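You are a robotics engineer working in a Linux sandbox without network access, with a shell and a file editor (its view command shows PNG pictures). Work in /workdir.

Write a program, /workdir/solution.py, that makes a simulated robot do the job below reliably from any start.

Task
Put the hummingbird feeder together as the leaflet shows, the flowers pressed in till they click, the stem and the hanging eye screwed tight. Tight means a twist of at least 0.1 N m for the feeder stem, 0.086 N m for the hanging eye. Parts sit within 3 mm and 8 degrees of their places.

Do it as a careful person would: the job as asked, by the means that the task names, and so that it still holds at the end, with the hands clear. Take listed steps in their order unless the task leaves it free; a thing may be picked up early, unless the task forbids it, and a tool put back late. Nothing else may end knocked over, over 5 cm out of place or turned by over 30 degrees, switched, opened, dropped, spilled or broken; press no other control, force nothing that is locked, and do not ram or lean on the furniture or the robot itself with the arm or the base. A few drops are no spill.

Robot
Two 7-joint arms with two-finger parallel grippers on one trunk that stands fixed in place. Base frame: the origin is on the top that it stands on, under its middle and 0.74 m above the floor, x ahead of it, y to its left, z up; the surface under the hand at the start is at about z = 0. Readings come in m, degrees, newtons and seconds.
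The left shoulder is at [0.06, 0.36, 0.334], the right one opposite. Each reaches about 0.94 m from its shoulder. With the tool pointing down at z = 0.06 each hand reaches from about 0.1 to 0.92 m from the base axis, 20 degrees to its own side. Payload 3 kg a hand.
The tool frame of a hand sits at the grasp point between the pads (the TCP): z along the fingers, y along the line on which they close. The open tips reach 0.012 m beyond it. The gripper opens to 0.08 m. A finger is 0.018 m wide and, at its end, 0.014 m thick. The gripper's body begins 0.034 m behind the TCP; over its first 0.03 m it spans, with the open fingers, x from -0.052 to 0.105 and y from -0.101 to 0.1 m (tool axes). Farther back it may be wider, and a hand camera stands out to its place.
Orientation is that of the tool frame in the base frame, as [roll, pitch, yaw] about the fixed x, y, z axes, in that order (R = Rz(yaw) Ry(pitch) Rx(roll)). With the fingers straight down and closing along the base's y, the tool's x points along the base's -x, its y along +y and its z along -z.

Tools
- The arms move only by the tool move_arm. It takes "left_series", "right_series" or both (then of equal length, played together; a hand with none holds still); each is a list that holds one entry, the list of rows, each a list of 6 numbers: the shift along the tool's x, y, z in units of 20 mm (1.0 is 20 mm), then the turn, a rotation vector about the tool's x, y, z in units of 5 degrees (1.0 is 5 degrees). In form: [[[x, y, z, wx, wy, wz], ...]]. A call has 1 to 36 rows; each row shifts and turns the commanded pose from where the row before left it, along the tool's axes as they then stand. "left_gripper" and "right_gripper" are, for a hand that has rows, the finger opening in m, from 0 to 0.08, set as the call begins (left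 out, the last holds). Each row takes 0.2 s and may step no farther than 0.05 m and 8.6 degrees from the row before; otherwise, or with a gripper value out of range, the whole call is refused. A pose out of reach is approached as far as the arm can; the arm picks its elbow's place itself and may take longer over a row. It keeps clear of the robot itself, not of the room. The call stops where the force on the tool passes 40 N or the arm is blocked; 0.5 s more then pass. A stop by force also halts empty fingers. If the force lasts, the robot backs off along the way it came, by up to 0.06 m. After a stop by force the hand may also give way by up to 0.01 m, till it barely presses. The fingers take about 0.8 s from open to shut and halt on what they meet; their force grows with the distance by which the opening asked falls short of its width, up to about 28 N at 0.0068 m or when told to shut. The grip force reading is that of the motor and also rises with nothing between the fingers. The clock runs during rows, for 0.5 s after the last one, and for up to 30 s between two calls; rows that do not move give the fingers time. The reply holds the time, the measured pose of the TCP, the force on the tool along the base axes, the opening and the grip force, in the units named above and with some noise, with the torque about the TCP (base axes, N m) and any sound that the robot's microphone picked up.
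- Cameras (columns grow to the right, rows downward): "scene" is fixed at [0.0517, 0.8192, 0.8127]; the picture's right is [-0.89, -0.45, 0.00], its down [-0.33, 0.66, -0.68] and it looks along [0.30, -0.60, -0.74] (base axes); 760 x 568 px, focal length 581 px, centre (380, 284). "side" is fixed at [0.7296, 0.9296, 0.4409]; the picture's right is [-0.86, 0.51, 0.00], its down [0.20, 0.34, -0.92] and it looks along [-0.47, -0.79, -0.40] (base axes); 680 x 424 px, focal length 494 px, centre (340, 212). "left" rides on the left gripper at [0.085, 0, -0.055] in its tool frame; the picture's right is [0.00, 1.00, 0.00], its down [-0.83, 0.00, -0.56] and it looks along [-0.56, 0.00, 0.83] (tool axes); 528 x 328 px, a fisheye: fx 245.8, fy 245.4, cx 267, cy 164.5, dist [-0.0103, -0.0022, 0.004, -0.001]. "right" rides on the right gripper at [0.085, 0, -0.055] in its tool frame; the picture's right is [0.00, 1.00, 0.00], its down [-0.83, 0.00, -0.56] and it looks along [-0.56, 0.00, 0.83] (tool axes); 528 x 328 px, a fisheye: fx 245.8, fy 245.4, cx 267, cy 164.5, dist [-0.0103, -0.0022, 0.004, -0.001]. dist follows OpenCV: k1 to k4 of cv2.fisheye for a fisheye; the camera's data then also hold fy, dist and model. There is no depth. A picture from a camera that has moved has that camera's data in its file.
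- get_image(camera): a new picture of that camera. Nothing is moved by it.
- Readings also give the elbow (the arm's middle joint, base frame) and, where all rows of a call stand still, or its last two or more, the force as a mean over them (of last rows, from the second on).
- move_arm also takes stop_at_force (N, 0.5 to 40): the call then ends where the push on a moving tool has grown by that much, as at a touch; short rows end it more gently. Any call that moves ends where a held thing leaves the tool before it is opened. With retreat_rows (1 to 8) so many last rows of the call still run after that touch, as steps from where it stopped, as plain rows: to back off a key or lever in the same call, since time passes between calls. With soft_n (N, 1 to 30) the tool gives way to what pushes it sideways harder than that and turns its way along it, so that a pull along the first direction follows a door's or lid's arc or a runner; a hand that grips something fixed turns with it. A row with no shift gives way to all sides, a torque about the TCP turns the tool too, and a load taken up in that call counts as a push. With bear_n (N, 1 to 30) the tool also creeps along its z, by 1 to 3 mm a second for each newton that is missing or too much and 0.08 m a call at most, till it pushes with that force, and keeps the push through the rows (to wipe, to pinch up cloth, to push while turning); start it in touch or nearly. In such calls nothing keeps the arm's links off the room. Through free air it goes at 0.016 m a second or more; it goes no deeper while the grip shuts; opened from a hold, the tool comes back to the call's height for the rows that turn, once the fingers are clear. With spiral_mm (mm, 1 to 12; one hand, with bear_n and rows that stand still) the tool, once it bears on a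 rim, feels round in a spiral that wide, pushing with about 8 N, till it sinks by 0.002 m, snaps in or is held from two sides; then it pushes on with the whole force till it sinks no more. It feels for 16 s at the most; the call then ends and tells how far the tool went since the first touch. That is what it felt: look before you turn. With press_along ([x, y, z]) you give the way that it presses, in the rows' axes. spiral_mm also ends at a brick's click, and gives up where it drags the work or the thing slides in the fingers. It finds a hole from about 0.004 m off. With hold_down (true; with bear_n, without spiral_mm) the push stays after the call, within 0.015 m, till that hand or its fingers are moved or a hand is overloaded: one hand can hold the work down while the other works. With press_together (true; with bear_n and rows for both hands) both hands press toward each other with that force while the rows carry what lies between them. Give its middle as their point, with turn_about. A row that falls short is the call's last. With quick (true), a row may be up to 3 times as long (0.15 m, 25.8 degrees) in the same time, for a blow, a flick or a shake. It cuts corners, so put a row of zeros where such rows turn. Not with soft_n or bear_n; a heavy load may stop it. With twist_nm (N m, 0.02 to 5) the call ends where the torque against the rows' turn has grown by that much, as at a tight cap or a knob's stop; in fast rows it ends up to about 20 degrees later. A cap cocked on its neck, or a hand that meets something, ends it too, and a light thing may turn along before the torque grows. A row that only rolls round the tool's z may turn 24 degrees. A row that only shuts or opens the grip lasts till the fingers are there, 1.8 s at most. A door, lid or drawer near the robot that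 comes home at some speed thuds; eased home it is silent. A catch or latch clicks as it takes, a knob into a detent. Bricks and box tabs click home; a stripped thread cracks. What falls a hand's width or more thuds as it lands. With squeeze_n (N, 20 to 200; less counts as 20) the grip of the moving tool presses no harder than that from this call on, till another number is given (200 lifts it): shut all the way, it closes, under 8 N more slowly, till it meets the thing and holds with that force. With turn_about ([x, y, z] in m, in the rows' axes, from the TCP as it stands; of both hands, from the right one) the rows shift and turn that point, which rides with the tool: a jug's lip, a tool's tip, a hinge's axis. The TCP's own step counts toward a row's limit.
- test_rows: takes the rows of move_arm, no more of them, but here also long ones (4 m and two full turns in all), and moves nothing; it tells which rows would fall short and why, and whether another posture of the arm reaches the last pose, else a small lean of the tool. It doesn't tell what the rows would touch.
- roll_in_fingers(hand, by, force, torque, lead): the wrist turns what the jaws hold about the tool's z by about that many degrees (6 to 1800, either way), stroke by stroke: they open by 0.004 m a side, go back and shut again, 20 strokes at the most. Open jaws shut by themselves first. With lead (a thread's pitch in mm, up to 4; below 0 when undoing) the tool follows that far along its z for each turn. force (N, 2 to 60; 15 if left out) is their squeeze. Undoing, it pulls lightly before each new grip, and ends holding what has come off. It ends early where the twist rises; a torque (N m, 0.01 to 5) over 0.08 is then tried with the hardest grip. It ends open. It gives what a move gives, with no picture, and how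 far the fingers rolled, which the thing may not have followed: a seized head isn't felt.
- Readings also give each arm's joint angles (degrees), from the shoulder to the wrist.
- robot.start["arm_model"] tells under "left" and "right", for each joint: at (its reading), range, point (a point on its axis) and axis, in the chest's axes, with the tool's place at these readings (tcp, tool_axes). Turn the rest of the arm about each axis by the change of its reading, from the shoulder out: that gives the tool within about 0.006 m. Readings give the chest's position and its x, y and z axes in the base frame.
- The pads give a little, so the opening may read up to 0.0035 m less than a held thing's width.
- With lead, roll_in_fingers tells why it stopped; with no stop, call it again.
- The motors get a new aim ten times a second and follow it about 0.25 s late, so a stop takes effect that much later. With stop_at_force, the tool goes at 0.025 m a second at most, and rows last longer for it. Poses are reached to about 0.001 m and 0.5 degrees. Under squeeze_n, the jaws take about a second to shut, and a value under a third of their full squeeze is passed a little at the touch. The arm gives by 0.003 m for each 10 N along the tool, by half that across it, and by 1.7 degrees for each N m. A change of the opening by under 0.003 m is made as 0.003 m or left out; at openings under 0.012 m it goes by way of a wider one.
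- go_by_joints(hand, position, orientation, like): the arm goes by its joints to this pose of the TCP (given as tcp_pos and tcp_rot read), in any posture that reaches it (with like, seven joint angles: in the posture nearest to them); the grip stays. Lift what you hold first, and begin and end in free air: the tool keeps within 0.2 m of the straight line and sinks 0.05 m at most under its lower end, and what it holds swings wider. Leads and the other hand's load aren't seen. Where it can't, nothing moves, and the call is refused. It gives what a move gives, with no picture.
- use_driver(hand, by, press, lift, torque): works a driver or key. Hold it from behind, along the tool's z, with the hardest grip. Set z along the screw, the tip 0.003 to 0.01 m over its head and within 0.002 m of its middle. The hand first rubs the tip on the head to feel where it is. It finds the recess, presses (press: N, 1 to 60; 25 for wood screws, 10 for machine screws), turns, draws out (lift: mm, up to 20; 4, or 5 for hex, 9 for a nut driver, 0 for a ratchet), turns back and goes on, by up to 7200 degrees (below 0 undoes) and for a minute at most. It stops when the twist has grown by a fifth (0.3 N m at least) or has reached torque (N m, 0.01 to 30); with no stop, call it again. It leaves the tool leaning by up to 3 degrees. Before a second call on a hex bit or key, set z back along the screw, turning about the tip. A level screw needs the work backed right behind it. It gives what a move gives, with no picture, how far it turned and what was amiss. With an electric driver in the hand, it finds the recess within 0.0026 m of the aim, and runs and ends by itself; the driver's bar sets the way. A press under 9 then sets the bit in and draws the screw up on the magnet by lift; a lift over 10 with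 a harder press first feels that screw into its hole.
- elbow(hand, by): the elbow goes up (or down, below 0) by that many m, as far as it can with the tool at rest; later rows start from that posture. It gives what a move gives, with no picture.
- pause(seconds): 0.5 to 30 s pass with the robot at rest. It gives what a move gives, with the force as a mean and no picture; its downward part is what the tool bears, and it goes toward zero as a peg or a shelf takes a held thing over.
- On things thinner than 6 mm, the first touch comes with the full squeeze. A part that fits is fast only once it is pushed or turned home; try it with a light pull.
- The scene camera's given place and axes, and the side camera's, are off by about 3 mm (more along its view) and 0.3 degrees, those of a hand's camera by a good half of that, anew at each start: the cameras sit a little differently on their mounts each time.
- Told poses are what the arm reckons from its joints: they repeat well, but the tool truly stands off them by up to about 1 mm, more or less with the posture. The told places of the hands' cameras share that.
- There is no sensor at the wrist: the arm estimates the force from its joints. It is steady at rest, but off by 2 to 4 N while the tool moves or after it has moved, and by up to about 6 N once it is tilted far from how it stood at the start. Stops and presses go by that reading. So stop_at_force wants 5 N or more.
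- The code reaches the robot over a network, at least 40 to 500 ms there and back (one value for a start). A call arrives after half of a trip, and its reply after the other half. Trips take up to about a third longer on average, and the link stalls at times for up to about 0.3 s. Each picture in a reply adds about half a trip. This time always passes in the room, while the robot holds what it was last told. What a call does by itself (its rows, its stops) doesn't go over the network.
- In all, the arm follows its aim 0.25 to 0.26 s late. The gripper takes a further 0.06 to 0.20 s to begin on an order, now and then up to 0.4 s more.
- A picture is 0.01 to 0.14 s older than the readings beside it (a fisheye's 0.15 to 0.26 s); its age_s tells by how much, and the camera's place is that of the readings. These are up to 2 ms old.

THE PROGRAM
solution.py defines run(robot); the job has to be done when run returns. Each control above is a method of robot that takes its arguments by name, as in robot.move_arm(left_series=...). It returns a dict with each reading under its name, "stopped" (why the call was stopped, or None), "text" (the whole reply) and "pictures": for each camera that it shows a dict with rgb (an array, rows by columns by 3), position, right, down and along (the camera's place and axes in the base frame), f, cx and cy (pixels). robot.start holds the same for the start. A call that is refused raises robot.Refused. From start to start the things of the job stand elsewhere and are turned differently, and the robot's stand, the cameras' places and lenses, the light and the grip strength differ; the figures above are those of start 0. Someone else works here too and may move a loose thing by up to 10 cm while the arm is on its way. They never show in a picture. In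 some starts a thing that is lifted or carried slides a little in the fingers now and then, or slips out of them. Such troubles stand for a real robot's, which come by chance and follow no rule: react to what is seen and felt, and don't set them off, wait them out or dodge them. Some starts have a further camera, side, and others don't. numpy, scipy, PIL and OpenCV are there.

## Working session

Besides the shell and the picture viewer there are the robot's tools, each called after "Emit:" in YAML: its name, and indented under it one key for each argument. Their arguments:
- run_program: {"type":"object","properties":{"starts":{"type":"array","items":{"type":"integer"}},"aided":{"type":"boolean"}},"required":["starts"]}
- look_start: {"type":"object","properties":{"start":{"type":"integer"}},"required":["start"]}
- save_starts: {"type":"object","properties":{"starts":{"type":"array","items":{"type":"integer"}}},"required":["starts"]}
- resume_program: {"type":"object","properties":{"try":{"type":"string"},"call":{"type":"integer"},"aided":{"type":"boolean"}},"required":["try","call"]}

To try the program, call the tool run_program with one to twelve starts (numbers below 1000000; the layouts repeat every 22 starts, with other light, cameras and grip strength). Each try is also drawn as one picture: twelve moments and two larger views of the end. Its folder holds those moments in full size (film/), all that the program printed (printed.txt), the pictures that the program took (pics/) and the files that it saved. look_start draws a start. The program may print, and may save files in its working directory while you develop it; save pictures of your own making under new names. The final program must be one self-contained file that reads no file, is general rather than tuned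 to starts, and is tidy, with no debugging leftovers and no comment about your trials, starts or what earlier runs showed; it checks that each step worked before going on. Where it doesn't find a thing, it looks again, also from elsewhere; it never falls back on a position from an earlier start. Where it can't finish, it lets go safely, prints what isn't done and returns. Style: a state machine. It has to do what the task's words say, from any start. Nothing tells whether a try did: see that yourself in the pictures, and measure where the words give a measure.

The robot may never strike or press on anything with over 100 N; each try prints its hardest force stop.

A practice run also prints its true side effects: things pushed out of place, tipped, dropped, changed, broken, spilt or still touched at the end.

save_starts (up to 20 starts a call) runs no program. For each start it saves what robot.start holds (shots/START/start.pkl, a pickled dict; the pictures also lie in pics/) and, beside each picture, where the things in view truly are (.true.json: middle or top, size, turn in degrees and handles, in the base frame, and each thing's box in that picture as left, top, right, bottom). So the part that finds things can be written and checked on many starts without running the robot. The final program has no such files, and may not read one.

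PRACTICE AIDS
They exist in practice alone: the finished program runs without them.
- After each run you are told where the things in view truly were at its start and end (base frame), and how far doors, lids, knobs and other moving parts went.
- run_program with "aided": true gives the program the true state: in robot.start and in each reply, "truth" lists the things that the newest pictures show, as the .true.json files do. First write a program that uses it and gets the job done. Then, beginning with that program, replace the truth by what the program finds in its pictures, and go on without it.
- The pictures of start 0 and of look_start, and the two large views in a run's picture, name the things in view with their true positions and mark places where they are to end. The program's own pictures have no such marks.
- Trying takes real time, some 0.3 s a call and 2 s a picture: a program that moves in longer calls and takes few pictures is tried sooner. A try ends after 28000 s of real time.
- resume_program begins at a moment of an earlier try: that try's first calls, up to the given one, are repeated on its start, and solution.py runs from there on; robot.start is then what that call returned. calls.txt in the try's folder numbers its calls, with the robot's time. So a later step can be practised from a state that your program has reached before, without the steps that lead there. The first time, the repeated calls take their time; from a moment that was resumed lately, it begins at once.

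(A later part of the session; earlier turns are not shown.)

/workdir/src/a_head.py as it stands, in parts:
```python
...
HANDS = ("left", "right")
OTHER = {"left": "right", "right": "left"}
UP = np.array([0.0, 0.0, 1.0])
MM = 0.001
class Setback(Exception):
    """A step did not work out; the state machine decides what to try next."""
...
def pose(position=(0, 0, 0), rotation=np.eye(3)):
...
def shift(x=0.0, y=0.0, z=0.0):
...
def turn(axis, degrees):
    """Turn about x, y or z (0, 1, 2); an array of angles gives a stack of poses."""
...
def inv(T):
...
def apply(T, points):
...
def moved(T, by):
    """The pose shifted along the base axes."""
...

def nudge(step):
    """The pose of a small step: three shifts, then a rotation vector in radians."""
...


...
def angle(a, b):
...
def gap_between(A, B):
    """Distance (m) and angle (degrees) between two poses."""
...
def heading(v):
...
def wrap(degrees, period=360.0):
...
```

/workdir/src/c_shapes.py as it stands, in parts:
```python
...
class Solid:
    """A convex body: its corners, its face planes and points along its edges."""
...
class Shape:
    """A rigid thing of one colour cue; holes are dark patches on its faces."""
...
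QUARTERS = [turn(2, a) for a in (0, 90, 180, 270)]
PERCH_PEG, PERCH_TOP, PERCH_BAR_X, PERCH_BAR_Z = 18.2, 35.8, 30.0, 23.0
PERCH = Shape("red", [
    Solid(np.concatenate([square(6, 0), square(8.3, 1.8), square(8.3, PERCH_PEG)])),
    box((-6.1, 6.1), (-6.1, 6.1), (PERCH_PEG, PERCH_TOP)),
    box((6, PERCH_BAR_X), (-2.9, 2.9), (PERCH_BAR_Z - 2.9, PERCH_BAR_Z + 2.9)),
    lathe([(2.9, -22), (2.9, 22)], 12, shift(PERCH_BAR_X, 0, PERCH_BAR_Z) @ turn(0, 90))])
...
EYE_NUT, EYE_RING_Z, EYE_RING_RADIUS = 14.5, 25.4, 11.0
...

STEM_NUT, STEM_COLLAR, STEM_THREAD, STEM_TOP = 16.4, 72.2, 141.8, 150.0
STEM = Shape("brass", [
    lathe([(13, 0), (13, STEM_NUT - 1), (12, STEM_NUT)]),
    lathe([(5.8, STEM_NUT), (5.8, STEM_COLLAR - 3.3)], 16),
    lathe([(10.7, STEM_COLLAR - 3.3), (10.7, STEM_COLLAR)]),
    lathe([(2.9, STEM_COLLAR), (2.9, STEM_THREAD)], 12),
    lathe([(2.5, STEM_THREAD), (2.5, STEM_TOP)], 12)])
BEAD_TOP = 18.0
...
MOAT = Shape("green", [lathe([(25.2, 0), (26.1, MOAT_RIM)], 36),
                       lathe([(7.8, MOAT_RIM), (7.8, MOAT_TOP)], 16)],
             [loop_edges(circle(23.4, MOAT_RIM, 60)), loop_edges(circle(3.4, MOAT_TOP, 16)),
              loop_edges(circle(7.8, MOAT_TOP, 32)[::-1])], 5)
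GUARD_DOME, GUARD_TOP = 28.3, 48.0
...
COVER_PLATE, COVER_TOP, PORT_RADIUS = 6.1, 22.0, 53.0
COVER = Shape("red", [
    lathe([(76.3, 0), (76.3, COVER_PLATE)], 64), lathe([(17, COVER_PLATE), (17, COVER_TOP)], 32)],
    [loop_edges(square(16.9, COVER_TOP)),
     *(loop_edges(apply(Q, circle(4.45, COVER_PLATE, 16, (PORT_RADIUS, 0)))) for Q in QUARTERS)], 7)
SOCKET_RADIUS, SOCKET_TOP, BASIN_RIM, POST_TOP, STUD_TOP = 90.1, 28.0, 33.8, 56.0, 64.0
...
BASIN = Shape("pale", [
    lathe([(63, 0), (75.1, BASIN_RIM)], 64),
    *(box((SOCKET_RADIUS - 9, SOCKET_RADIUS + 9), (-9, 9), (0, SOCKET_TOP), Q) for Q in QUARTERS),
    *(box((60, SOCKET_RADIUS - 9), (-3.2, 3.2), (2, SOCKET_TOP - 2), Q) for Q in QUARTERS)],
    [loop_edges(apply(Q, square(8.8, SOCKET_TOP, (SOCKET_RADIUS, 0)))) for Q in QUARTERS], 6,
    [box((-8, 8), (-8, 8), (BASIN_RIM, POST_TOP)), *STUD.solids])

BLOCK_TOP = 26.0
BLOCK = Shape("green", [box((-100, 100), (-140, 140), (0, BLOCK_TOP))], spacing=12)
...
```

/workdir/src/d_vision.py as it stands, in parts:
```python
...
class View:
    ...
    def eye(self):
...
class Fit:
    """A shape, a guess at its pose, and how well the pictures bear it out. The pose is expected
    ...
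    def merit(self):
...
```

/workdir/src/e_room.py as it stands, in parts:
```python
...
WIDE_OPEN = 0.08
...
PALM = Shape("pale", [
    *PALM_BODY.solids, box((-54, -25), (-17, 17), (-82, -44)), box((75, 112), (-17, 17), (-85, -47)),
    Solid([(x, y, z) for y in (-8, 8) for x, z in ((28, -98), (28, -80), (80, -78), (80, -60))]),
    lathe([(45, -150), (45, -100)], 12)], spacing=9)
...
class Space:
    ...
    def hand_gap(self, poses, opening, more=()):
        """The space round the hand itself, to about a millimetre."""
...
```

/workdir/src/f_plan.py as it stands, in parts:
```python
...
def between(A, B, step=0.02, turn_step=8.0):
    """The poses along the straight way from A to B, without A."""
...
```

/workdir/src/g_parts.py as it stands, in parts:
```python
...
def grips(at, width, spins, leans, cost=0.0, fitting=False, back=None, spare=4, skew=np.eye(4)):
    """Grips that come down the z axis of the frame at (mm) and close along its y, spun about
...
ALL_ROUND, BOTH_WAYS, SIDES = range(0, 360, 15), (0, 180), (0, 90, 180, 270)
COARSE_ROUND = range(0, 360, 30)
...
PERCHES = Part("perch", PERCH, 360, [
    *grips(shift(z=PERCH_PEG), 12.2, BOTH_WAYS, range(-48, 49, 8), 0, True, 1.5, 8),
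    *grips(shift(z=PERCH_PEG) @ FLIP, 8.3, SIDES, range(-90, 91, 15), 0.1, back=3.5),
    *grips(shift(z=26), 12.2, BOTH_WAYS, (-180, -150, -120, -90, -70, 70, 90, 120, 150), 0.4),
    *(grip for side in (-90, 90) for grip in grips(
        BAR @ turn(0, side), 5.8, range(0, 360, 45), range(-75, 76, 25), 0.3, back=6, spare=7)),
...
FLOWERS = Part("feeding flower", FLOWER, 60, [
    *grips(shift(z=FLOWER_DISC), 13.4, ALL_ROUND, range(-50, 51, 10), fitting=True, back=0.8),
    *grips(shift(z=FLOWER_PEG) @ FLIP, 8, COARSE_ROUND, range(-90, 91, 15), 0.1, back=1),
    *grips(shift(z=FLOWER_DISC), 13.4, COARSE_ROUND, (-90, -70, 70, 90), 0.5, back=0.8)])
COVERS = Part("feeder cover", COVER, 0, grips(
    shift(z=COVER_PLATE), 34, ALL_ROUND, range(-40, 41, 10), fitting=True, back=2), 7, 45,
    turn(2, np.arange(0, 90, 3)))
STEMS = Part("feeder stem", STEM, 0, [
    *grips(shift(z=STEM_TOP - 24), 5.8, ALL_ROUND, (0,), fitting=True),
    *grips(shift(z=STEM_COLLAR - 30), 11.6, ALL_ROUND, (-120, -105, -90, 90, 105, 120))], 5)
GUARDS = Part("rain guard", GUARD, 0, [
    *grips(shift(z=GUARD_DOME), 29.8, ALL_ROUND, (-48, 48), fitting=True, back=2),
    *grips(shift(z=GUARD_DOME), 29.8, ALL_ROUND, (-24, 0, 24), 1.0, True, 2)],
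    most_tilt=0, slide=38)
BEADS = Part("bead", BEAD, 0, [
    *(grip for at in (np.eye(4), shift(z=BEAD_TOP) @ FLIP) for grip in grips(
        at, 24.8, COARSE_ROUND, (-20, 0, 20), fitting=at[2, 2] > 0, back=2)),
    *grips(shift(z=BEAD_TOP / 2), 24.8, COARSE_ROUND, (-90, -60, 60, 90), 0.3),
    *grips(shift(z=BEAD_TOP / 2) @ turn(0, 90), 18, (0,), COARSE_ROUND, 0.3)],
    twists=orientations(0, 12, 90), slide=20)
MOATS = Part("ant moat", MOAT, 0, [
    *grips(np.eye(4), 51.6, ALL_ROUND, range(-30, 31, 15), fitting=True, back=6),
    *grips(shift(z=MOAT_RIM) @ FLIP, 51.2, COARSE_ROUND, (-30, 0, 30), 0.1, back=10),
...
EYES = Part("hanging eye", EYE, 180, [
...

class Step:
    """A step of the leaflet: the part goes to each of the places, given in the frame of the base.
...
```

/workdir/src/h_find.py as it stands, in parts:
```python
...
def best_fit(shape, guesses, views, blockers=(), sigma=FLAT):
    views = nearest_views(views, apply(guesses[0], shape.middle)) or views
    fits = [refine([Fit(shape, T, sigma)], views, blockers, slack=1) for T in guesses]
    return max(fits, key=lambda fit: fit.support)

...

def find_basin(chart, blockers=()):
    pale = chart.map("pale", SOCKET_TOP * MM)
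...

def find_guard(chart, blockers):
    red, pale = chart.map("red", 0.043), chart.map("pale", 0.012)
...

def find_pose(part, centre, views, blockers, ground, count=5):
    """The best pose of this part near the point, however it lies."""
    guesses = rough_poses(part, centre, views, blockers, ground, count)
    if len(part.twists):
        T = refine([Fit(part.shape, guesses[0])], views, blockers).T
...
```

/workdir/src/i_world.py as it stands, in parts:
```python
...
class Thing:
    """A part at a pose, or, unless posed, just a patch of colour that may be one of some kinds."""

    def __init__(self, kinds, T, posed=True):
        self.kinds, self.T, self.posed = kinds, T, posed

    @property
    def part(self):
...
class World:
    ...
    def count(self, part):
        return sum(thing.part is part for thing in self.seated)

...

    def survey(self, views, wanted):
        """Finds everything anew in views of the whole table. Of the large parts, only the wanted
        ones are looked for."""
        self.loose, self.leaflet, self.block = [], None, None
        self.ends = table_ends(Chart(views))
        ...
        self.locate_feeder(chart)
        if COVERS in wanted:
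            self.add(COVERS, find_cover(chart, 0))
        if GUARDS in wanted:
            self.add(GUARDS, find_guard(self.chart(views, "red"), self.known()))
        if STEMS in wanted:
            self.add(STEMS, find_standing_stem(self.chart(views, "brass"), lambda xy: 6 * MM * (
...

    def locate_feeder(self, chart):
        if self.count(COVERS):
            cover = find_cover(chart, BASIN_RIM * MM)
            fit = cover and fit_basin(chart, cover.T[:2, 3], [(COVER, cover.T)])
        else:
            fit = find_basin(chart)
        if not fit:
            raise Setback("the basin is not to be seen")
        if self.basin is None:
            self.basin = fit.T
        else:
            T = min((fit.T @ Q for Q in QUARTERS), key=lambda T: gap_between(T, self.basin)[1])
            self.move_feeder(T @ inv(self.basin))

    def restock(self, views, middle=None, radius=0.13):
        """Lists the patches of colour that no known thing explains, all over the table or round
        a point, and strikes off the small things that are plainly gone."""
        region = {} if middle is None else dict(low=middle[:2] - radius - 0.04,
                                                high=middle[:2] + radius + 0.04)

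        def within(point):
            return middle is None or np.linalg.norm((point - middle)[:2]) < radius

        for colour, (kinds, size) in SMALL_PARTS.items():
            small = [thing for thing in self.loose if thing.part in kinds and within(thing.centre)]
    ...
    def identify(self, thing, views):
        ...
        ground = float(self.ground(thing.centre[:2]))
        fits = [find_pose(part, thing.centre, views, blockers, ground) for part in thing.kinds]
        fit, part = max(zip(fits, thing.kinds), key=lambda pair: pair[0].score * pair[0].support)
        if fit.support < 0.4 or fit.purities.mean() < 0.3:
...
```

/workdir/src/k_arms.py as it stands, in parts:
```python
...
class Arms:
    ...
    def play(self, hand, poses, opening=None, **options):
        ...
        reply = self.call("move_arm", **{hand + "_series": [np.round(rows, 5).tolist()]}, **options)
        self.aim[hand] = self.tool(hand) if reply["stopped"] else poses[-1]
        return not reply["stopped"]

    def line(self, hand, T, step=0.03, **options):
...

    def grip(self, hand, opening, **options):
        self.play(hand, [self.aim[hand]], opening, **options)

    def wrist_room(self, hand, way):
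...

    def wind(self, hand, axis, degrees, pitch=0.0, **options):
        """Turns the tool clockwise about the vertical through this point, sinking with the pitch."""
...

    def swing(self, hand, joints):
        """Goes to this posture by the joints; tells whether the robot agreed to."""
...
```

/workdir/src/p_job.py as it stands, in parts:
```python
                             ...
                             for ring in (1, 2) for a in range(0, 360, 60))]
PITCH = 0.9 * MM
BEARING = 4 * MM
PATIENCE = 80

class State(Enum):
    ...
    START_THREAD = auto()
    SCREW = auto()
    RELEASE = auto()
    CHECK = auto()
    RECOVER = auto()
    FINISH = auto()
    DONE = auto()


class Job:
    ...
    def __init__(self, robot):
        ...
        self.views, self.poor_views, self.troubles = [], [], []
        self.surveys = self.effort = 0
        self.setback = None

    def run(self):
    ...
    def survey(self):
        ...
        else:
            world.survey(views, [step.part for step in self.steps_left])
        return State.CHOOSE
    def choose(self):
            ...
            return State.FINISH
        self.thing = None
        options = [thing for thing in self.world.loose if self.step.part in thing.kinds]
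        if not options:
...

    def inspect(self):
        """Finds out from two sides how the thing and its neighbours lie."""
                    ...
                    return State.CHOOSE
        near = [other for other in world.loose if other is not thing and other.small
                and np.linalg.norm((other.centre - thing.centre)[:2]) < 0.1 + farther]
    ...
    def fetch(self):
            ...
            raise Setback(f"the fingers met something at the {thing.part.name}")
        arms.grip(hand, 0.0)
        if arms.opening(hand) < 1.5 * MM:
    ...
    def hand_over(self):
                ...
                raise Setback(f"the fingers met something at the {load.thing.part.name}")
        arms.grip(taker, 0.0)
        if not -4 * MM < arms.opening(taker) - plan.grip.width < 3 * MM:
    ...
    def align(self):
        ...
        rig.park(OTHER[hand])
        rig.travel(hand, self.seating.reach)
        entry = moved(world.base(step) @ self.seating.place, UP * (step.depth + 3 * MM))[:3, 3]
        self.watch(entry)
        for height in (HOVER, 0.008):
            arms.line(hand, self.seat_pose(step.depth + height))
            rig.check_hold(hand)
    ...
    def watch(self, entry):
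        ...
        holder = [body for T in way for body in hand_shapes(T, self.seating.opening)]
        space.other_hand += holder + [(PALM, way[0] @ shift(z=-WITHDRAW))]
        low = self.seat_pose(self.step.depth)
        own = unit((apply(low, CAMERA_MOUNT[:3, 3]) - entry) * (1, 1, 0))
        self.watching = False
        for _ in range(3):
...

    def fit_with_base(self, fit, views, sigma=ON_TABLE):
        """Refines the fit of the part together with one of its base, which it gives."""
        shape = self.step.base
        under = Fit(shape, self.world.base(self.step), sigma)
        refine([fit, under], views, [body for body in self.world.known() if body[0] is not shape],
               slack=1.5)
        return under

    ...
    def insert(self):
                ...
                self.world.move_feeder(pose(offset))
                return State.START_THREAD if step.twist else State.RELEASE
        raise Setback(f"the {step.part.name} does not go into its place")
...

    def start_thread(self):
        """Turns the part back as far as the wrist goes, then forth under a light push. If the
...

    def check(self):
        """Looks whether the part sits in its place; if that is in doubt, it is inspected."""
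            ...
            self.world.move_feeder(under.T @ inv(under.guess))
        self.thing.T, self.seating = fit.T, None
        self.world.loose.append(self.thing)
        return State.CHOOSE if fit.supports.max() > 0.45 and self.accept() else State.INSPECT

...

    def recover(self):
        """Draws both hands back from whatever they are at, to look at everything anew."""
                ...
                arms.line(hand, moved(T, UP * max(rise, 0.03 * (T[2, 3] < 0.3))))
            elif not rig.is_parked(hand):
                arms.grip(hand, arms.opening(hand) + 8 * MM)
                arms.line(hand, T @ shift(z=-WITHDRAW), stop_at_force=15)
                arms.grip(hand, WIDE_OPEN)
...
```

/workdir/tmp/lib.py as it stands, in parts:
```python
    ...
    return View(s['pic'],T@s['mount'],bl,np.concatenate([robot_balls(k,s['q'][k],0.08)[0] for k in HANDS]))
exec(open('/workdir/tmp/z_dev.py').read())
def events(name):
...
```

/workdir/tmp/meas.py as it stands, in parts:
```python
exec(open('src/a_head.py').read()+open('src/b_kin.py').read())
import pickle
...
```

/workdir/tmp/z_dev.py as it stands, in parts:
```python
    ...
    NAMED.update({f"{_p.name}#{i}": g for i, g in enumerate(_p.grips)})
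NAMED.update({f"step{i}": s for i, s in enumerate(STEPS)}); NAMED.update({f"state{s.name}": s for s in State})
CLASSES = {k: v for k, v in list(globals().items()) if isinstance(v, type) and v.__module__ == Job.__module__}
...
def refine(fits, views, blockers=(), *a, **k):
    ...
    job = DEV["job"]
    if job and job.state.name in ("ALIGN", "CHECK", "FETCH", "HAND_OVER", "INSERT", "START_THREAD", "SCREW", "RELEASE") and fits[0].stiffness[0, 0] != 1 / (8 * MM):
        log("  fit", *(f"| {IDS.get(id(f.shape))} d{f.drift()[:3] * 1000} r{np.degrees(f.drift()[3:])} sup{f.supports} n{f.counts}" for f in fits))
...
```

View /workdir/tmp/v.png

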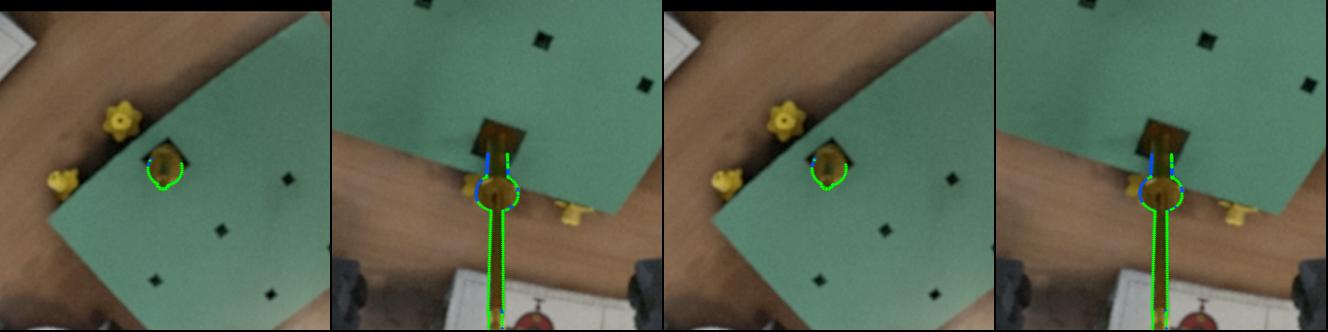

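```bash
cd /workdir
python - <<'E'
import re
def sub(f,a,b,n=1):
    s=open(f).read(); assert s.count(a)>=1,(f,a); open(f,'w').write(s.replace(a,b) if n==0 else s.replace(a,b,n))
# arms
f='src/k_arms.py'
sub(f,'''        self.aim[hand] = self.tool(hand) if reply["stopped"] else poses[-1]
        return not reply["stopped"]
''','''        short = reply["stopped"] or "out of reach" in reply["text"]
        self.aim[hand] = self.tool(hand) if short else poses[-1]
        return not short
''')
sub(f,'''    def grip(self, hand, opening, **options):
        self.play(hand, [self.aim[hand]], opening, **options)
''','''    def grip(self, hand, opening):
        self.play(hand, [self.aim[hand]], opening)

    def shut(self, hand, squeeze=200):
        self.play(hand, [self.aim[hand]], 0.0, squeeze_n=squeeze)

    def relax(self, hand):
        """Takes back whatever the tool presses with."""
        self.line(hand, self.tool(hand))
''')
s=open(f).read()
a=s.index('    def wind('); b=s.index('    def swing(')
s=s[:a]+'''    def wind(self, hand, axis, degrees, pitch=0.0, step=15):
        """Turns the tool clockwise about the vertical through this point, sinking with the pitch;
        tells by how many degrees it got."""
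        start = self.aim[hand]
        angles = np.linspace(0, degrees, int(abs(degrees) / step) + 2)[1:]
        self.play(hand, [moved(wound(start, axis, a), -UP * pitch * a / 360) for a in angles])
        got = heading(start[:, 1]) - heading(self.aim[hand][:, 1])
        return degrees / 2 + wrap(got - degrees / 2)

'''+s[b:]
open(f,'w').write(s)
sub('src/a_head.py','''def nudge(step):''','''def wound(T, axis, degrees):
    """The pose turned clockwise about the vertical through a point."""
    return pose(axis) @ turn(2, -degrees) @ pose(-axis) @ T


def nudge(step):''')
# shapes
sub('src/c_shapes.py','''BLOCK_TOP = 26.0''','''PERCH_SEATS = [Q @ shift(SOCKET_RADIUS, 0, SOCKET_TOP - PERCH_PEG) for Q in QUARTERS]
COVER_AND_PERCHES = Shape("red", [
    Solid(apply(T, solid.corners / MM))
    for T, solids in [(shift(z=BASIN_RIM), COVER.solids), *product(PERCH_SEATS, [PERCH.solids[1:]])]
    for solid in solids], spacing=20)

BLOCK_TOP = 26.0''')
f='src/g_parts.py'
s=open(f).read()
a=s.index('class Step:')
s=s[:a]+'''class Thread:
    """How many turns a part takes, the grips to run it down with, and those to tighten it with.
    The pads slip at about the squeeze times half the width that they hold, and that has to be
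    well over the twist that counts as tight: 0.3 N m at the stem's collar and at the eye's nut."""

    def __init__(self, turns, running, firm):
        self.degrees, self.running, self.firm = 360.0 * turns, running, firm


PITCH, SQUEEZE = 0.9 * MM, 28
EYE_NUT_GRIPS = grips(shift(z=EYE_NUT - 0.5), 24, COARSE_ROUND, (0,), spare=0)
EYE_THREAD = Thread(6, EYE_NUT_GRIPS, EYE_NUT_GRIPS)
STEM_THREAD = Thread(4, grips(shift(z=STEM_TOP - 22), 5.8, COARSE_ROUND, (0,), spare=0),
                     grips(shift(z=STEM_COLLAR - 1.6), 21.4, ALL_ROUND, (50, 60), spare=0))


class Step:
    """A step of the leaflet: the part goes to each of the places, given in the frame of the base.
    It may be spun by these turns. Depth above its seat it first could touch, and entered above
    it, it can no longer fall off (all in mm)."""

    def __init__(self, part, base, places, spins, depth, entered, thread=None):
        self.part, self.base, self.spins, self.thread = part, base, spins, thread
        self.places = [pose(T[:3, 3] * MM, T[:3, :3]) for T in places]
        self.depth, self.entered = depth * MM, entered * MM


ANY_SPIN = list(turn(2, np.arange(0, 360, 20)))
FLOWER_SINKS = 8.0
GUARD_SEAT = 46.0
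BEAD_SEAT = GUARD_SEAT + GUARD_TOP
MOAT_SEAT = BEAD_SEAT + BEAD_TOP
EYE_SEAT = 142.7

STEPS = [
    Step(PERCHES, BASIN, PERCH_SEATS, [np.eye(4)], PERCH_PEG, 13),
    Step(COVERS, BASIN, [shift(z=BASIN_RIM)], QUARTERS, STUD_TOP - BASIN_RIM, 17),
    Step(FLOWERS, COVER, [Q @ shift(PORT_RADIUS, 0, COVER_PLATE - FLOWER_SINKS) for Q in QUARTERS],
         ANY_SPIN, FLOWER_SINKS + 1, 4),
    Step(STEMS, COVER, [shift(z=POST_TOP - BASIN_RIM)], ANY_SPIN, STUD_TOP - POST_TOP, 6,
         STEM_THREAD),
    Step(GUARDS, STEM, [shift(z=GUARD_SEAT)], ANY_SPIN, STEM_TOP - GUARD_SEAT, 67),
    Step(BEADS, STEM, [shift(z=BEAD_SEAT)], ANY_SPIN, STEM_TOP - BEAD_SEAT, 48),
    Step(MOATS, STEM, [shift(z=MOAT_SEAT)], ANY_SPIN, STEM_TOP - MOAT_SEAT, 31),
    Step(EYES, MOAT, [shift(z=EYE_SEAT - MOAT_SEAT)], ANY_SPIN, STEM_TOP - EYE_SEAT, 9.5,
         EYE_THREAD)]
'''
open(f,'w').write(s)
f='src/c_shapes.py'
sub(f,'STEM_THREAD','STEM_ROD',0)
# find
f='src/h_find.py'
s=open(f).read()
a=s.index('def find_basin('); b=s.index('def find_guard(')
s=s[:a]+'''def find_basin(chart):
    """The open basin; the four sockets tell how it is turned."""
    pale = chart.map("pale", SOCKET_TOP * MM)
    red = cv2.dilate(chart.map("red", GUARD_TOP * MM), np.ones((7, 7)))
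    xy, score = chart.best_match(pale - 2 * red, (0.3, ring(0, 25)), (0.7, ring(25, 70)),
                                 (-1, ring(80, 105)))
    if score < 0.3:
        return None
    image = pale + chart.map("red", SOCKET_TOP * MM)
    x, y = np.moveaxis((chart.xy - xy) / MM, 2, 0)
    sockets = np.sum((image * np.exp(4j * np.arctan2(y, x)))[ring(83, 99)(x, y)])
    yaw = np.degrees(np.angle(sockets)) / 4
    return best_fit(BASIN, [pose((*xy, 0)) @ turn(2, yaw + a) for a in (-4, 4)], chart.views).T


def perch_marks(yaw):
    def test(x, y):
        off = np.radians(wrap(heading((x, y)) - yaw, 90))
        out, across = np.hypot(x, y) * np.cos(off), np.hypot(x, y) * np.abs(np.sin(off))
        return (out > 84) & (out < 124) & (across < np.where(out > 116, 22, 5))
    return test


def find_covered_basin(chart):
    """Roughly where the basin stands, by the four perches that stick out all round."""
    red = chart.map("red", 0.036)
    xy, score, yaw = max(((*chart.best_match(red, (1, perch_marks(yaw)), (-1, ring(84, 135))), yaw)
                          for yaw in range(0, 90, 4)), key=lambda match: match[1])
    return pose((*xy, 0)) @ turn(2, yaw) if score > 0.15 else None


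def find_cover(chart):
    xy, score = chart.best_match(chart.map("red", COVER_PLATE * MM), (1, ring(0, 74)),
                                 (-0.5, ring(80, 100)))
    return best_fit(COVER, [pose((*xy, 0))], chart.views) if score > 0.5 else None


'''+s[b:]
s=s.replace('''def find_pose(part, centre, views, blockers, ground, count=5):
    """The best pose of this part near the point, however it lies."""
    guesses = rough_poses(part, centre, views, blockers, ground, count)
''','''def find_pose(part, centre, views, blockers, ground, former=()):
    """The best pose of this part near the point, however it lies."""
    guesses = rough_poses(part, centre, views, blockers, ground, 5)
''').replace('''            for T in guesses]
    return max((appraise''','''            for T in [*guesses, *former]]
    return max((appraise''')
open(f,'w').write(s)
# world
f='src/i_world.py'
sub(f,'''        self.kinds, self.T, self.posed = kinds, T, posed
''','''        self.kinds, self.T, self.posed = kinds, T, posed
        self.fast, self.to_turn = True, 0.0
''')
sub(f,'''    """A part at a pose, or, unless posed, just a patch of colour that may be one of some kinds."""''','''    """A part at a pose, or, unless posed, just a patch of colour that may be one of some kinds.
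    A part on a thread is not fast till it is tight; it has so many degrees yet to turn."""''')
sub(f,'''        return sum(thing.part is part for thing in self.seated)''','''        return sum(thing.part is part and thing.fast for thing in self.seated)''')
sub(f,'''    def survey(self, views, wanted):
        """Finds everything anew in views of the whole table. Of the large parts, only the wanted
        ones are looked for."""
''','''    def survey(self, views):
        """Finds everything anew in views of the whole table."""
        used = [thing.part for thing in self.seated]
''')
sub(f,'''        if COVERS in wanted:
            self.add(COVERS, find_cover(chart, 0))
        if GUARDS in wanted:''','''        if COVERS not in used:
            self.add(COVERS, find_cover(chart))
        if GUARDS not in used:''')
sub(f,'if STEMS in wanted:','if STEMS not in used:')
s=open(f).read()
a=s.index('    def locate_feeder('); b=s.index('    def restock(')
s=s[:a]+'''    def locate_feeder(self, chart):
        T = find_covered_basin(chart) if self.count(COVERS) else find_basin(chart)
        if T is None:
            raise Setback("the basin is not to be seen")
        if self.basin is None:
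            self.basin = T
        T = min((T @ Q for Q in QUARTERS), key=lambda T: gap_between(T, self.basin)[1])
        self.move_feeder(T @ inv(self.basin))
        if self.count(COVERS):
            self.follow_feeder(chart.views)

    def follow_feeder(self, views):
        """Corrects the pose of the feeder by its cover and perches; tells by how many degrees it
        has turned clockwise."""
        blockers = [body for body in self.known() if body[0] not in (BASIN, COVER, PERCH)]
        fit = best_fit(COVER_AND_PERCHES, [self.basin @ turn(2, -a) for a in (0, 6, 12)], views,
                       blockers)
        if fit.support < 0.3:
            raise Setback("the feeder cannot be made out")
        D = fit.T @ inv(self.basin)
        self.move_feeder(D)
        return -heading(D[:, 0])

'''+s[b:]
s=s.replace('''        fits = [find_pose(part, thing.centre, views, blockers, ground) for part in thing.kinds]
''','''        fits = [find_pose(part, thing.centre, views, blockers, ground, [thing.T][:thing.posed])
                for part in thing.kinds]
''')
open(f,'w').write(s)
sub('src/h_find.py','''    views = nearest_views(views, apply(guesses[0], shape.middle)) or views''','''    views = nearest_views(views, apply(guesses[0], shape.middle)) or views''')
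# choose
f='src/n_choose.py'
s=open(f).read()
s+='''

def plan_turning(rig, thing, candidates):
    """The best way to get hold of a part on its thread, with room to turn it some way."""
    spaces = {hand: rig.own_space(hand, [thing]) for hand in HANDS}
    best, tried = None, 0
    for cost, _, hand, grip in ranked_grips(thing, candidates):
        room = make_room(spaces[hand], thing, grip)
        T = thing.T @ grip.T
        way = [T, wound(T, thing.T[:3, 3], 40)]
        reach = room and spaces[hand].hand_gap(between(*way), room[2]).min() > 0 and rig.reach(
            spaces[hand], T @ shift(z=-STANDOFF), way)
        if reach:
            tried += 1
            cost += room[0] + reach.cost + 0.5 * rig.is_parked(hand)
            if best is None or cost < best.cost:
                best = Plan(hand, reach, cost, room[2], grip=grip)
            if tried > 7:
                break
    return best
'''
open(f,'w').write(s)
# job
f='src/p_job.py'
sub(f,'''PITCH = 0.9 * MM
BEARING = 4 * MM
PATIENCE = 80''','''FIRM_PUSH, LIGHT_PUSH, PULL = 5.5 * MM, 1.5 * MM, 8 * MM
PATIENCE = 60''')
sub(f,'''    SCREW = auto()
    RELEASE = auto()
    CHECK = auto()
''','''    RELEASE = auto()
    CHECK = auto()
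    SCREW = auto()
    TIGHTEN = auto()
    CHECK_SCREW = auto()
''')
sub(f,'''        self.surveys = self.effort = 0
''','''        self.surveys = self.effort = 0
        self.facing = 0.0
''')
sub(f,'''            world.survey(views, [step.part for step in self.steps_left])''','''            world.survey(views)''')
sub(f,'''        self.thing = None
        options =''','''        self.thing = next((thing for thing in self.world.seated if not thing.fast), None)
        if self.thing:
            return State.SCREW if self.thing.to_turn > 0 else State.TIGHTEN
        options =''')
s=open(f).read()
a=s.index('    def inspect('); b=s.index('        near = [other for other')
s=s[:a]+'''    def look_at(self, thing, choices, unlike=()):
        """A picture of the thing by the handier camera, from elsewhere than those other views."""
        rig, centre = self.rig, thing.centre

        def too_alike(eye):
            return sum(0.05 * max(35 - angle(eye - centre, view.eye - centre), 0) for view in unlike)

        screens = self.world.known([thing])
        reaches = {hand: rig.viewpoint(rig.own_space(hand), centre, choices, screens, too_alike)
                   for hand in HANDS}
        hand = min(HANDS, key=lambda hand: reaches[hand].cost + 0.7 * rig.is_parked(hand)
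                   if reaches[hand] else np.inf)
        rig.park(OTHER[hand])
        rig.travel(hand, reaches[hand])
        return rig.look(hand)

    def inspect(self):
        """Finds out from two sides how the thing and its neighbours lie."""
        world, thing = self.world, self.thing
        farther = 0.0 if thing.small else 0.06
        self.views = []
        for choices in (TOP_VIEWS, SIDE_VIEWS):
            self.views.append(self.look_at(thing, [(d + farther, *more) for d, *more in choices],
                                           self.views + self.poor_views[-4:]))
            if len(self.views) == 1:
                world.restock(self.views, thing.centre)
                if thing not in world.loose:
                    return State.CHOOSE
'''+s[b:]
s=s.replace('arms.grip(hand, 0.0)','arms.shut(hand)').replace('arms.grip(taker, 0.0)','arms.shut(taker)')
s=s.replace('''        rig.travel(hand, self.seating.reach)
        entry = moved(world.base(step) @ self.seating.place, UP * (step.depth + 3 * MM))[:3, 3]
''','''        rig.travel(hand, self.seating.reach)
        entry = moved(world.base(step) @ self.seating.place, UP * (step.depth + 3 * MM))[:3, 3]
        if step.thread:
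            arms.wind(hand, entry, min(20 - arms.wrist_room(hand, -1), -1))
''')
s=s.replace('''        space.other_hand += holder + [(PALM, way[0] @ shift(z=-WITHDRAW))]
''','''        space.other_hand += holder + [(PALM, way[0] @ shift(z=-WITHDRAW))]
        if self.step.thread:
            space.other_hand += [(PALM, wound(way[0], entry, a)) for a in range(30, 360, 30)]
''')
s=s.replace('step.twist','step.thread')
a=s.index('    def start_thread('); b=s.index('    def check(')
s=s[:a]+'''    def stroke(self, axis, degrees, push, **options):
        """Turns the part in the fingers clockwise; the push keeps the feeder from turning along.
        Tells by how many degrees the hand went."""
        arms, hand = self.arms, self.hand
        arms.line(hand, moved(arms.aim[hand], -UP * push))
        turned = arms.wind(hand, axis, degrees, PITCH, **options)
        arms.relax(hand)
        return turned

    def start_thread(self):
        """Gives the part its first stroke. If the thread has caught, the feeder comes along when
        the part is pulled up a little."""
        arms, world, step, hand = self.arms, self.world, self.step, self.hand
        self.facing = heading(world.basin[:, 0])
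        turned = self.stroke((arms.aim[hand] @ self.load.T)[:3, 3], arms.wrist_room(hand, 1),
                             FIRM_PUSH)
        low, base = arms.aim[hand], world.base(step)
        arms.line(hand, moved(low, UP * PULL))
        views, blockers = self.both_views(), [b for b in world.known() if b[0] is not step.base]
        fit = max((refine([Fit(step.base, moved(base, UP * z), (1.5, 1.5, 3, 1, 1, 2))], views,
                          blockers, slack=1.5) for z in (0, PULL)), key=Fit.merit)
        if fit.supports.max() > 0.4 and fit.T[2, 3] - base[2, 3] < 0.35 * PULL:
            raise Setback(f"the thread of the {step.part.name} has not caught")
        arms.line(hand, low)
        self.load.thing.fast, self.load.thing.to_turn = False, step.thread.degrees + 30 - turned
        return State.RELEASE

    def release(self):
        """Lets go and draws the hand back."""
        arms, hand, load = self.arms, self.hand, self.load
        self.thing, load.thing.T = load.thing, self.seat_pose(0) @ load.T
        self.rig.load[hand] = None
        (self.world.loose if self.thing.fast else self.world.seated).append(self.thing)
        self.let_go(self.seating.opening)
        self.seating = None
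        return State.CHECK if self.thing.fast else State.SCREW

    def let_go(self, opening):
        arms, hand = self.arms, self.hand
        arms.grip(hand, opening)
        arms.line(hand, arms.aim[hand] @ shift(z=-WITHDRAW))
        arms.line(hand, moved(arms.aim[hand], UP * 0.02), opening=WIDE_OPEN)

'''+s[b:]
s=s.replace('''        under = Fit(shape, self.world.base(self.step), sigma)
        refine([fit, under], views, [body for body in self.world.known() if body[0] is not shape],
               slack=1.5)
''','''        under = Fit(shape, self.world.base(self.step), ON_TABLE)
        refine([fit, under], views, [body for body in self.world.known([self.thing])
                                     if body[0] is not shape], slack=1.5)
''').replace('def fit_with_base(self, fit, views, sigma=ON_TABLE):','def fit_with_base(self, fit, views):')
s=s.replace('''        self.thing.T, self.seating = fit.T, None
        self.world.loose.append(self.thing)
''','''        self.thing.T = fit.T
''')
s=s.replace('''    def recover(self):''','''    def come_to_thread(self, candidates):
        """Puts the open fingers round the part that stands on its thread."""
        rig, thing = self.rig, self.thing
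        plan = plan_turning(rig, thing, candidates)
        if plan is None:
            raise Setback(f"there is no room to turn the {thing.part.name}")
        hand = self.hand = plan.hand
        rig.park(OTHER[hand])
        rig.travel(hand, plan.reach)
        for back in (0.03, 0.0):
            self.centre_fingers(plan, back)
        return plan

    def centre_fingers(self, plan, back=0.0):
        """Looks where the feeder stands now, and brings the fingers to their grip at the spin that
        the hand has, or that far short of it."""
        arms, hand, thing = self.arms, self.hand, self.thing
        self.world.follow_feeder([self.rig.look(hand)])
        T = moved(thing.T @ plan.grip.T, UP * PITCH * max(thing.to_turn, 0) / 360)
        T = wound(T, thing.T[:3, 3], heading(T[:, 1]) - heading(arms.aim[hand][:, 1]))
        if not arms.line(hand, T @ shift(z=-back), opening=plan.opening, stop_at_force=10):
            raise Setback(f"the fingers met something at the {thing.part.name}")

    def shut_on_thread(self, plan):
        self.arms.shut(self.hand, SQUEEZE)
        if not -4 * MM < self.arms.opening(self.hand) - plan.grip.width < 3 * MM:
            raise Setback(f"the fingers missed the {self.thing.part.name}")

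    def screw(self):
        """Runs the part down its thread, stroke by stroke."""
        arms, thing = self.arms, self.thing
        plan = self.come_to_thread(self.step.thread.running)
        hand = plan.hand
        while thing.to_turn > 0:
            lacking = thing.to_turn + 10 - arms.wrist_room(hand, 1)
            if lacking > 0:
                arms.wind(hand, thing.T[:3, 3], -min(lacking, arms.wrist_room(hand, -1)), step=20)
                self.centre_fingers(plan)
            self.shut_on_thread(plan)
            turned = self.stroke(thing.T[:3, 3], min(thing.to_turn + 1, arms.wrist_room(hand, 1)),
                                 FIRM_PUSH)
            thing.to_turn -= turned
            arms.grip(hand, plan.opening)
            if thing.to_turn > 0 and turned < 20:
                raise Setback(f"the hand has no room to turn the {thing.part.name}")
        self.let_go(plan.opening)
        return State.TIGHTEN

    def tighten(self):
        """At the end of its thread the part takes the feeder along under a light push. It is then
        turned under a firm push till the pads slip, and the feeder is set back as it faced."""
        arms, world, thing = self.arms, self.world, self.thing
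        plan = self.come_to_thread(self.step.thread.firm)
        hand = plan.hand
        self.shut_on_thread(plan)
        self.stroke(thing.T[:3, 3], 16, LIGHT_PUSH, step=3)
        if world.follow_feeder([self.rig.look(hand)]) < 3:
            thing.to_turn = 120.0
            self.let_go(plan.opening)
            return State.SCREW
        self.stroke(thing.T[:3, 3], 22, FIRM_PUSH, step=3)
        world.follow_feeder([self.rig.look(hand)])
        strayed = min(wrap(self.facing - heading(world.basin[:, 0])), 45)
        if strayed > 8:
            axis = thing.T[:3, 3]
            arms.line(hand, moved(arms.aim[hand], UP * PULL / 2))
            world.move_feeder(wound(np.eye(4), axis, arms.wind(hand, axis, -strayed, step=4)))
            arms.line(hand, moved(arms.aim[hand], -UP * PULL / 2))
        self.let_go(plan.opening)
        return State.CHECK_SCREW

    def check_screw(self):
        """Looks from the side whether the tight part has come down to its seat."""
        world, thing = self.world, self.thing
        world.follow_feeder([self.rig.look(self.hand)])
        view = self.look_at(thing, LOW_VIEWS, self.poor_views[-4:])
        fit = max((Fit(thing.part.shape, thing.T @ turn(2, a), (1.5, 1.5, 3, 1, 1, 20))
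                   for a in range(0, max(thing.part.period, 1), 30)),
                  key=lambda fit: self.fit_with_base(fit, [view]) and fit.merit())
        under = self.fit_with_base(fit, [view])
        proud = (inv(under.T @ self.step.places[0]) @ fit.T)[2, 3]
        if fit.support < 0.3 or proud > 2.2 * MM:
            self.poor_views.append(view)
            thing.to_turn = 120.0
            raise Setback(f"the {thing.part.name} is not seen to be down on its seat")
        thing.fast, self.effort, self.poor_views = True, 0, []
        return State.CHOOSE

    def recover(self):''')
s=s.replace('''                arms.grip(hand, arms.opening(hand) + 8 * MM)
''','''                arms.line(hand, T, opening=arms.opening(hand) + 8 * MM)
                arms.grip(hand, arms.opening(hand))
''') if False else s.replace('''            elif not rig.is_parked(hand):
''','''            elif not rig.is_parked(hand):
                arms.relax(hand)
''')
open(f,'w').write(s)
f='tmp/z_dev.py'
sub(f,'"START_THREAD", "SCREW", "RELEASE")','"START_THREAD", "SCREW", "RELEASE", "TIGHTEN", "CHECK_SCREW")')
sub(f,'''NAMED.update({f"step{i}"''','''for _k, _t in (("stemthread", STEM_THREAD), ("eyethread", EYE_THREAD)):
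    NAMED.update({f"{_k}#{i}": g for i, g in enumerate(_t.running + _t.firm)})
NAMED.update({f"step{i}"''')
E
grep -l "heard" runs/*/texts.txt; grep -h -B12 -A3 "heard" runs/*/moves.txt | grep -v "off aim" | cut -c1-200; tmp/build.sh tmp/z_dev.py
```

```text
runs/020_start4/texts.txt
84 go_by_joints right {} [338.5 148.  105.9] F [ 0.1 -1.3  0.6] M [-0.06 -0.12 -0.05] gap 12.9 28.9  
85 go_by_joints left {} [512.   84.9 235.3] F [ 1.5 -0.9  0.2] M [0.17 0.17 0.25] gap 80.1 0.2  
86 go_by_joints left {} [512.1  84.9 145.2] F [ 1.4 -0.7  1.1] M [-0.06  0.25  0.24] gap 80.1 0.1  
87 move_arm right {} [338.8 147.5 106.1] F [ 0.  -1.2  0.4] M [-0.06 -0.11 -0.07] gap 12.9 28.6  
88 pause  {'seconds': 0.5}  
91 move_arm right {} [340.4 147.7  73.2] F [ 0.2 -1.4  0.9] M [0.07 0.   0.02] gap 12.9 29.1  
92 pause  {'seconds': 0.5}  
95 move_arm right {} [340.4 148.8  66.7] F [ 0.5 -1.1  0.9] M [0.07 0.01 0.07] gap 12.9 28.8  
96 move_arm right {'stop_at_force': 10} [340.2 149.   64.7] F [ 0.5 -1.1 -0.1] M [0.01 0.   0.06] gap 12.9 29.2 stopped in row 1 (right hand): the force on the tool changed by as muc {'stopped in row 
97 move_arm right {'bear_n': 10} [340.4 149.2  57.3] F [-0.7 -3.8  9.9] M [ 0.17 -0.03  0.08] gap 12.9 28.6  {'heard': 'snap'}
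98 move_arm right {'bear_n': 15} [340.4 149.3  57.3] F [-3.3 -6.2 16.2] M [ 0.09 -0.02  0.05] gap 12.9 29.1  
2782 solution.py
```

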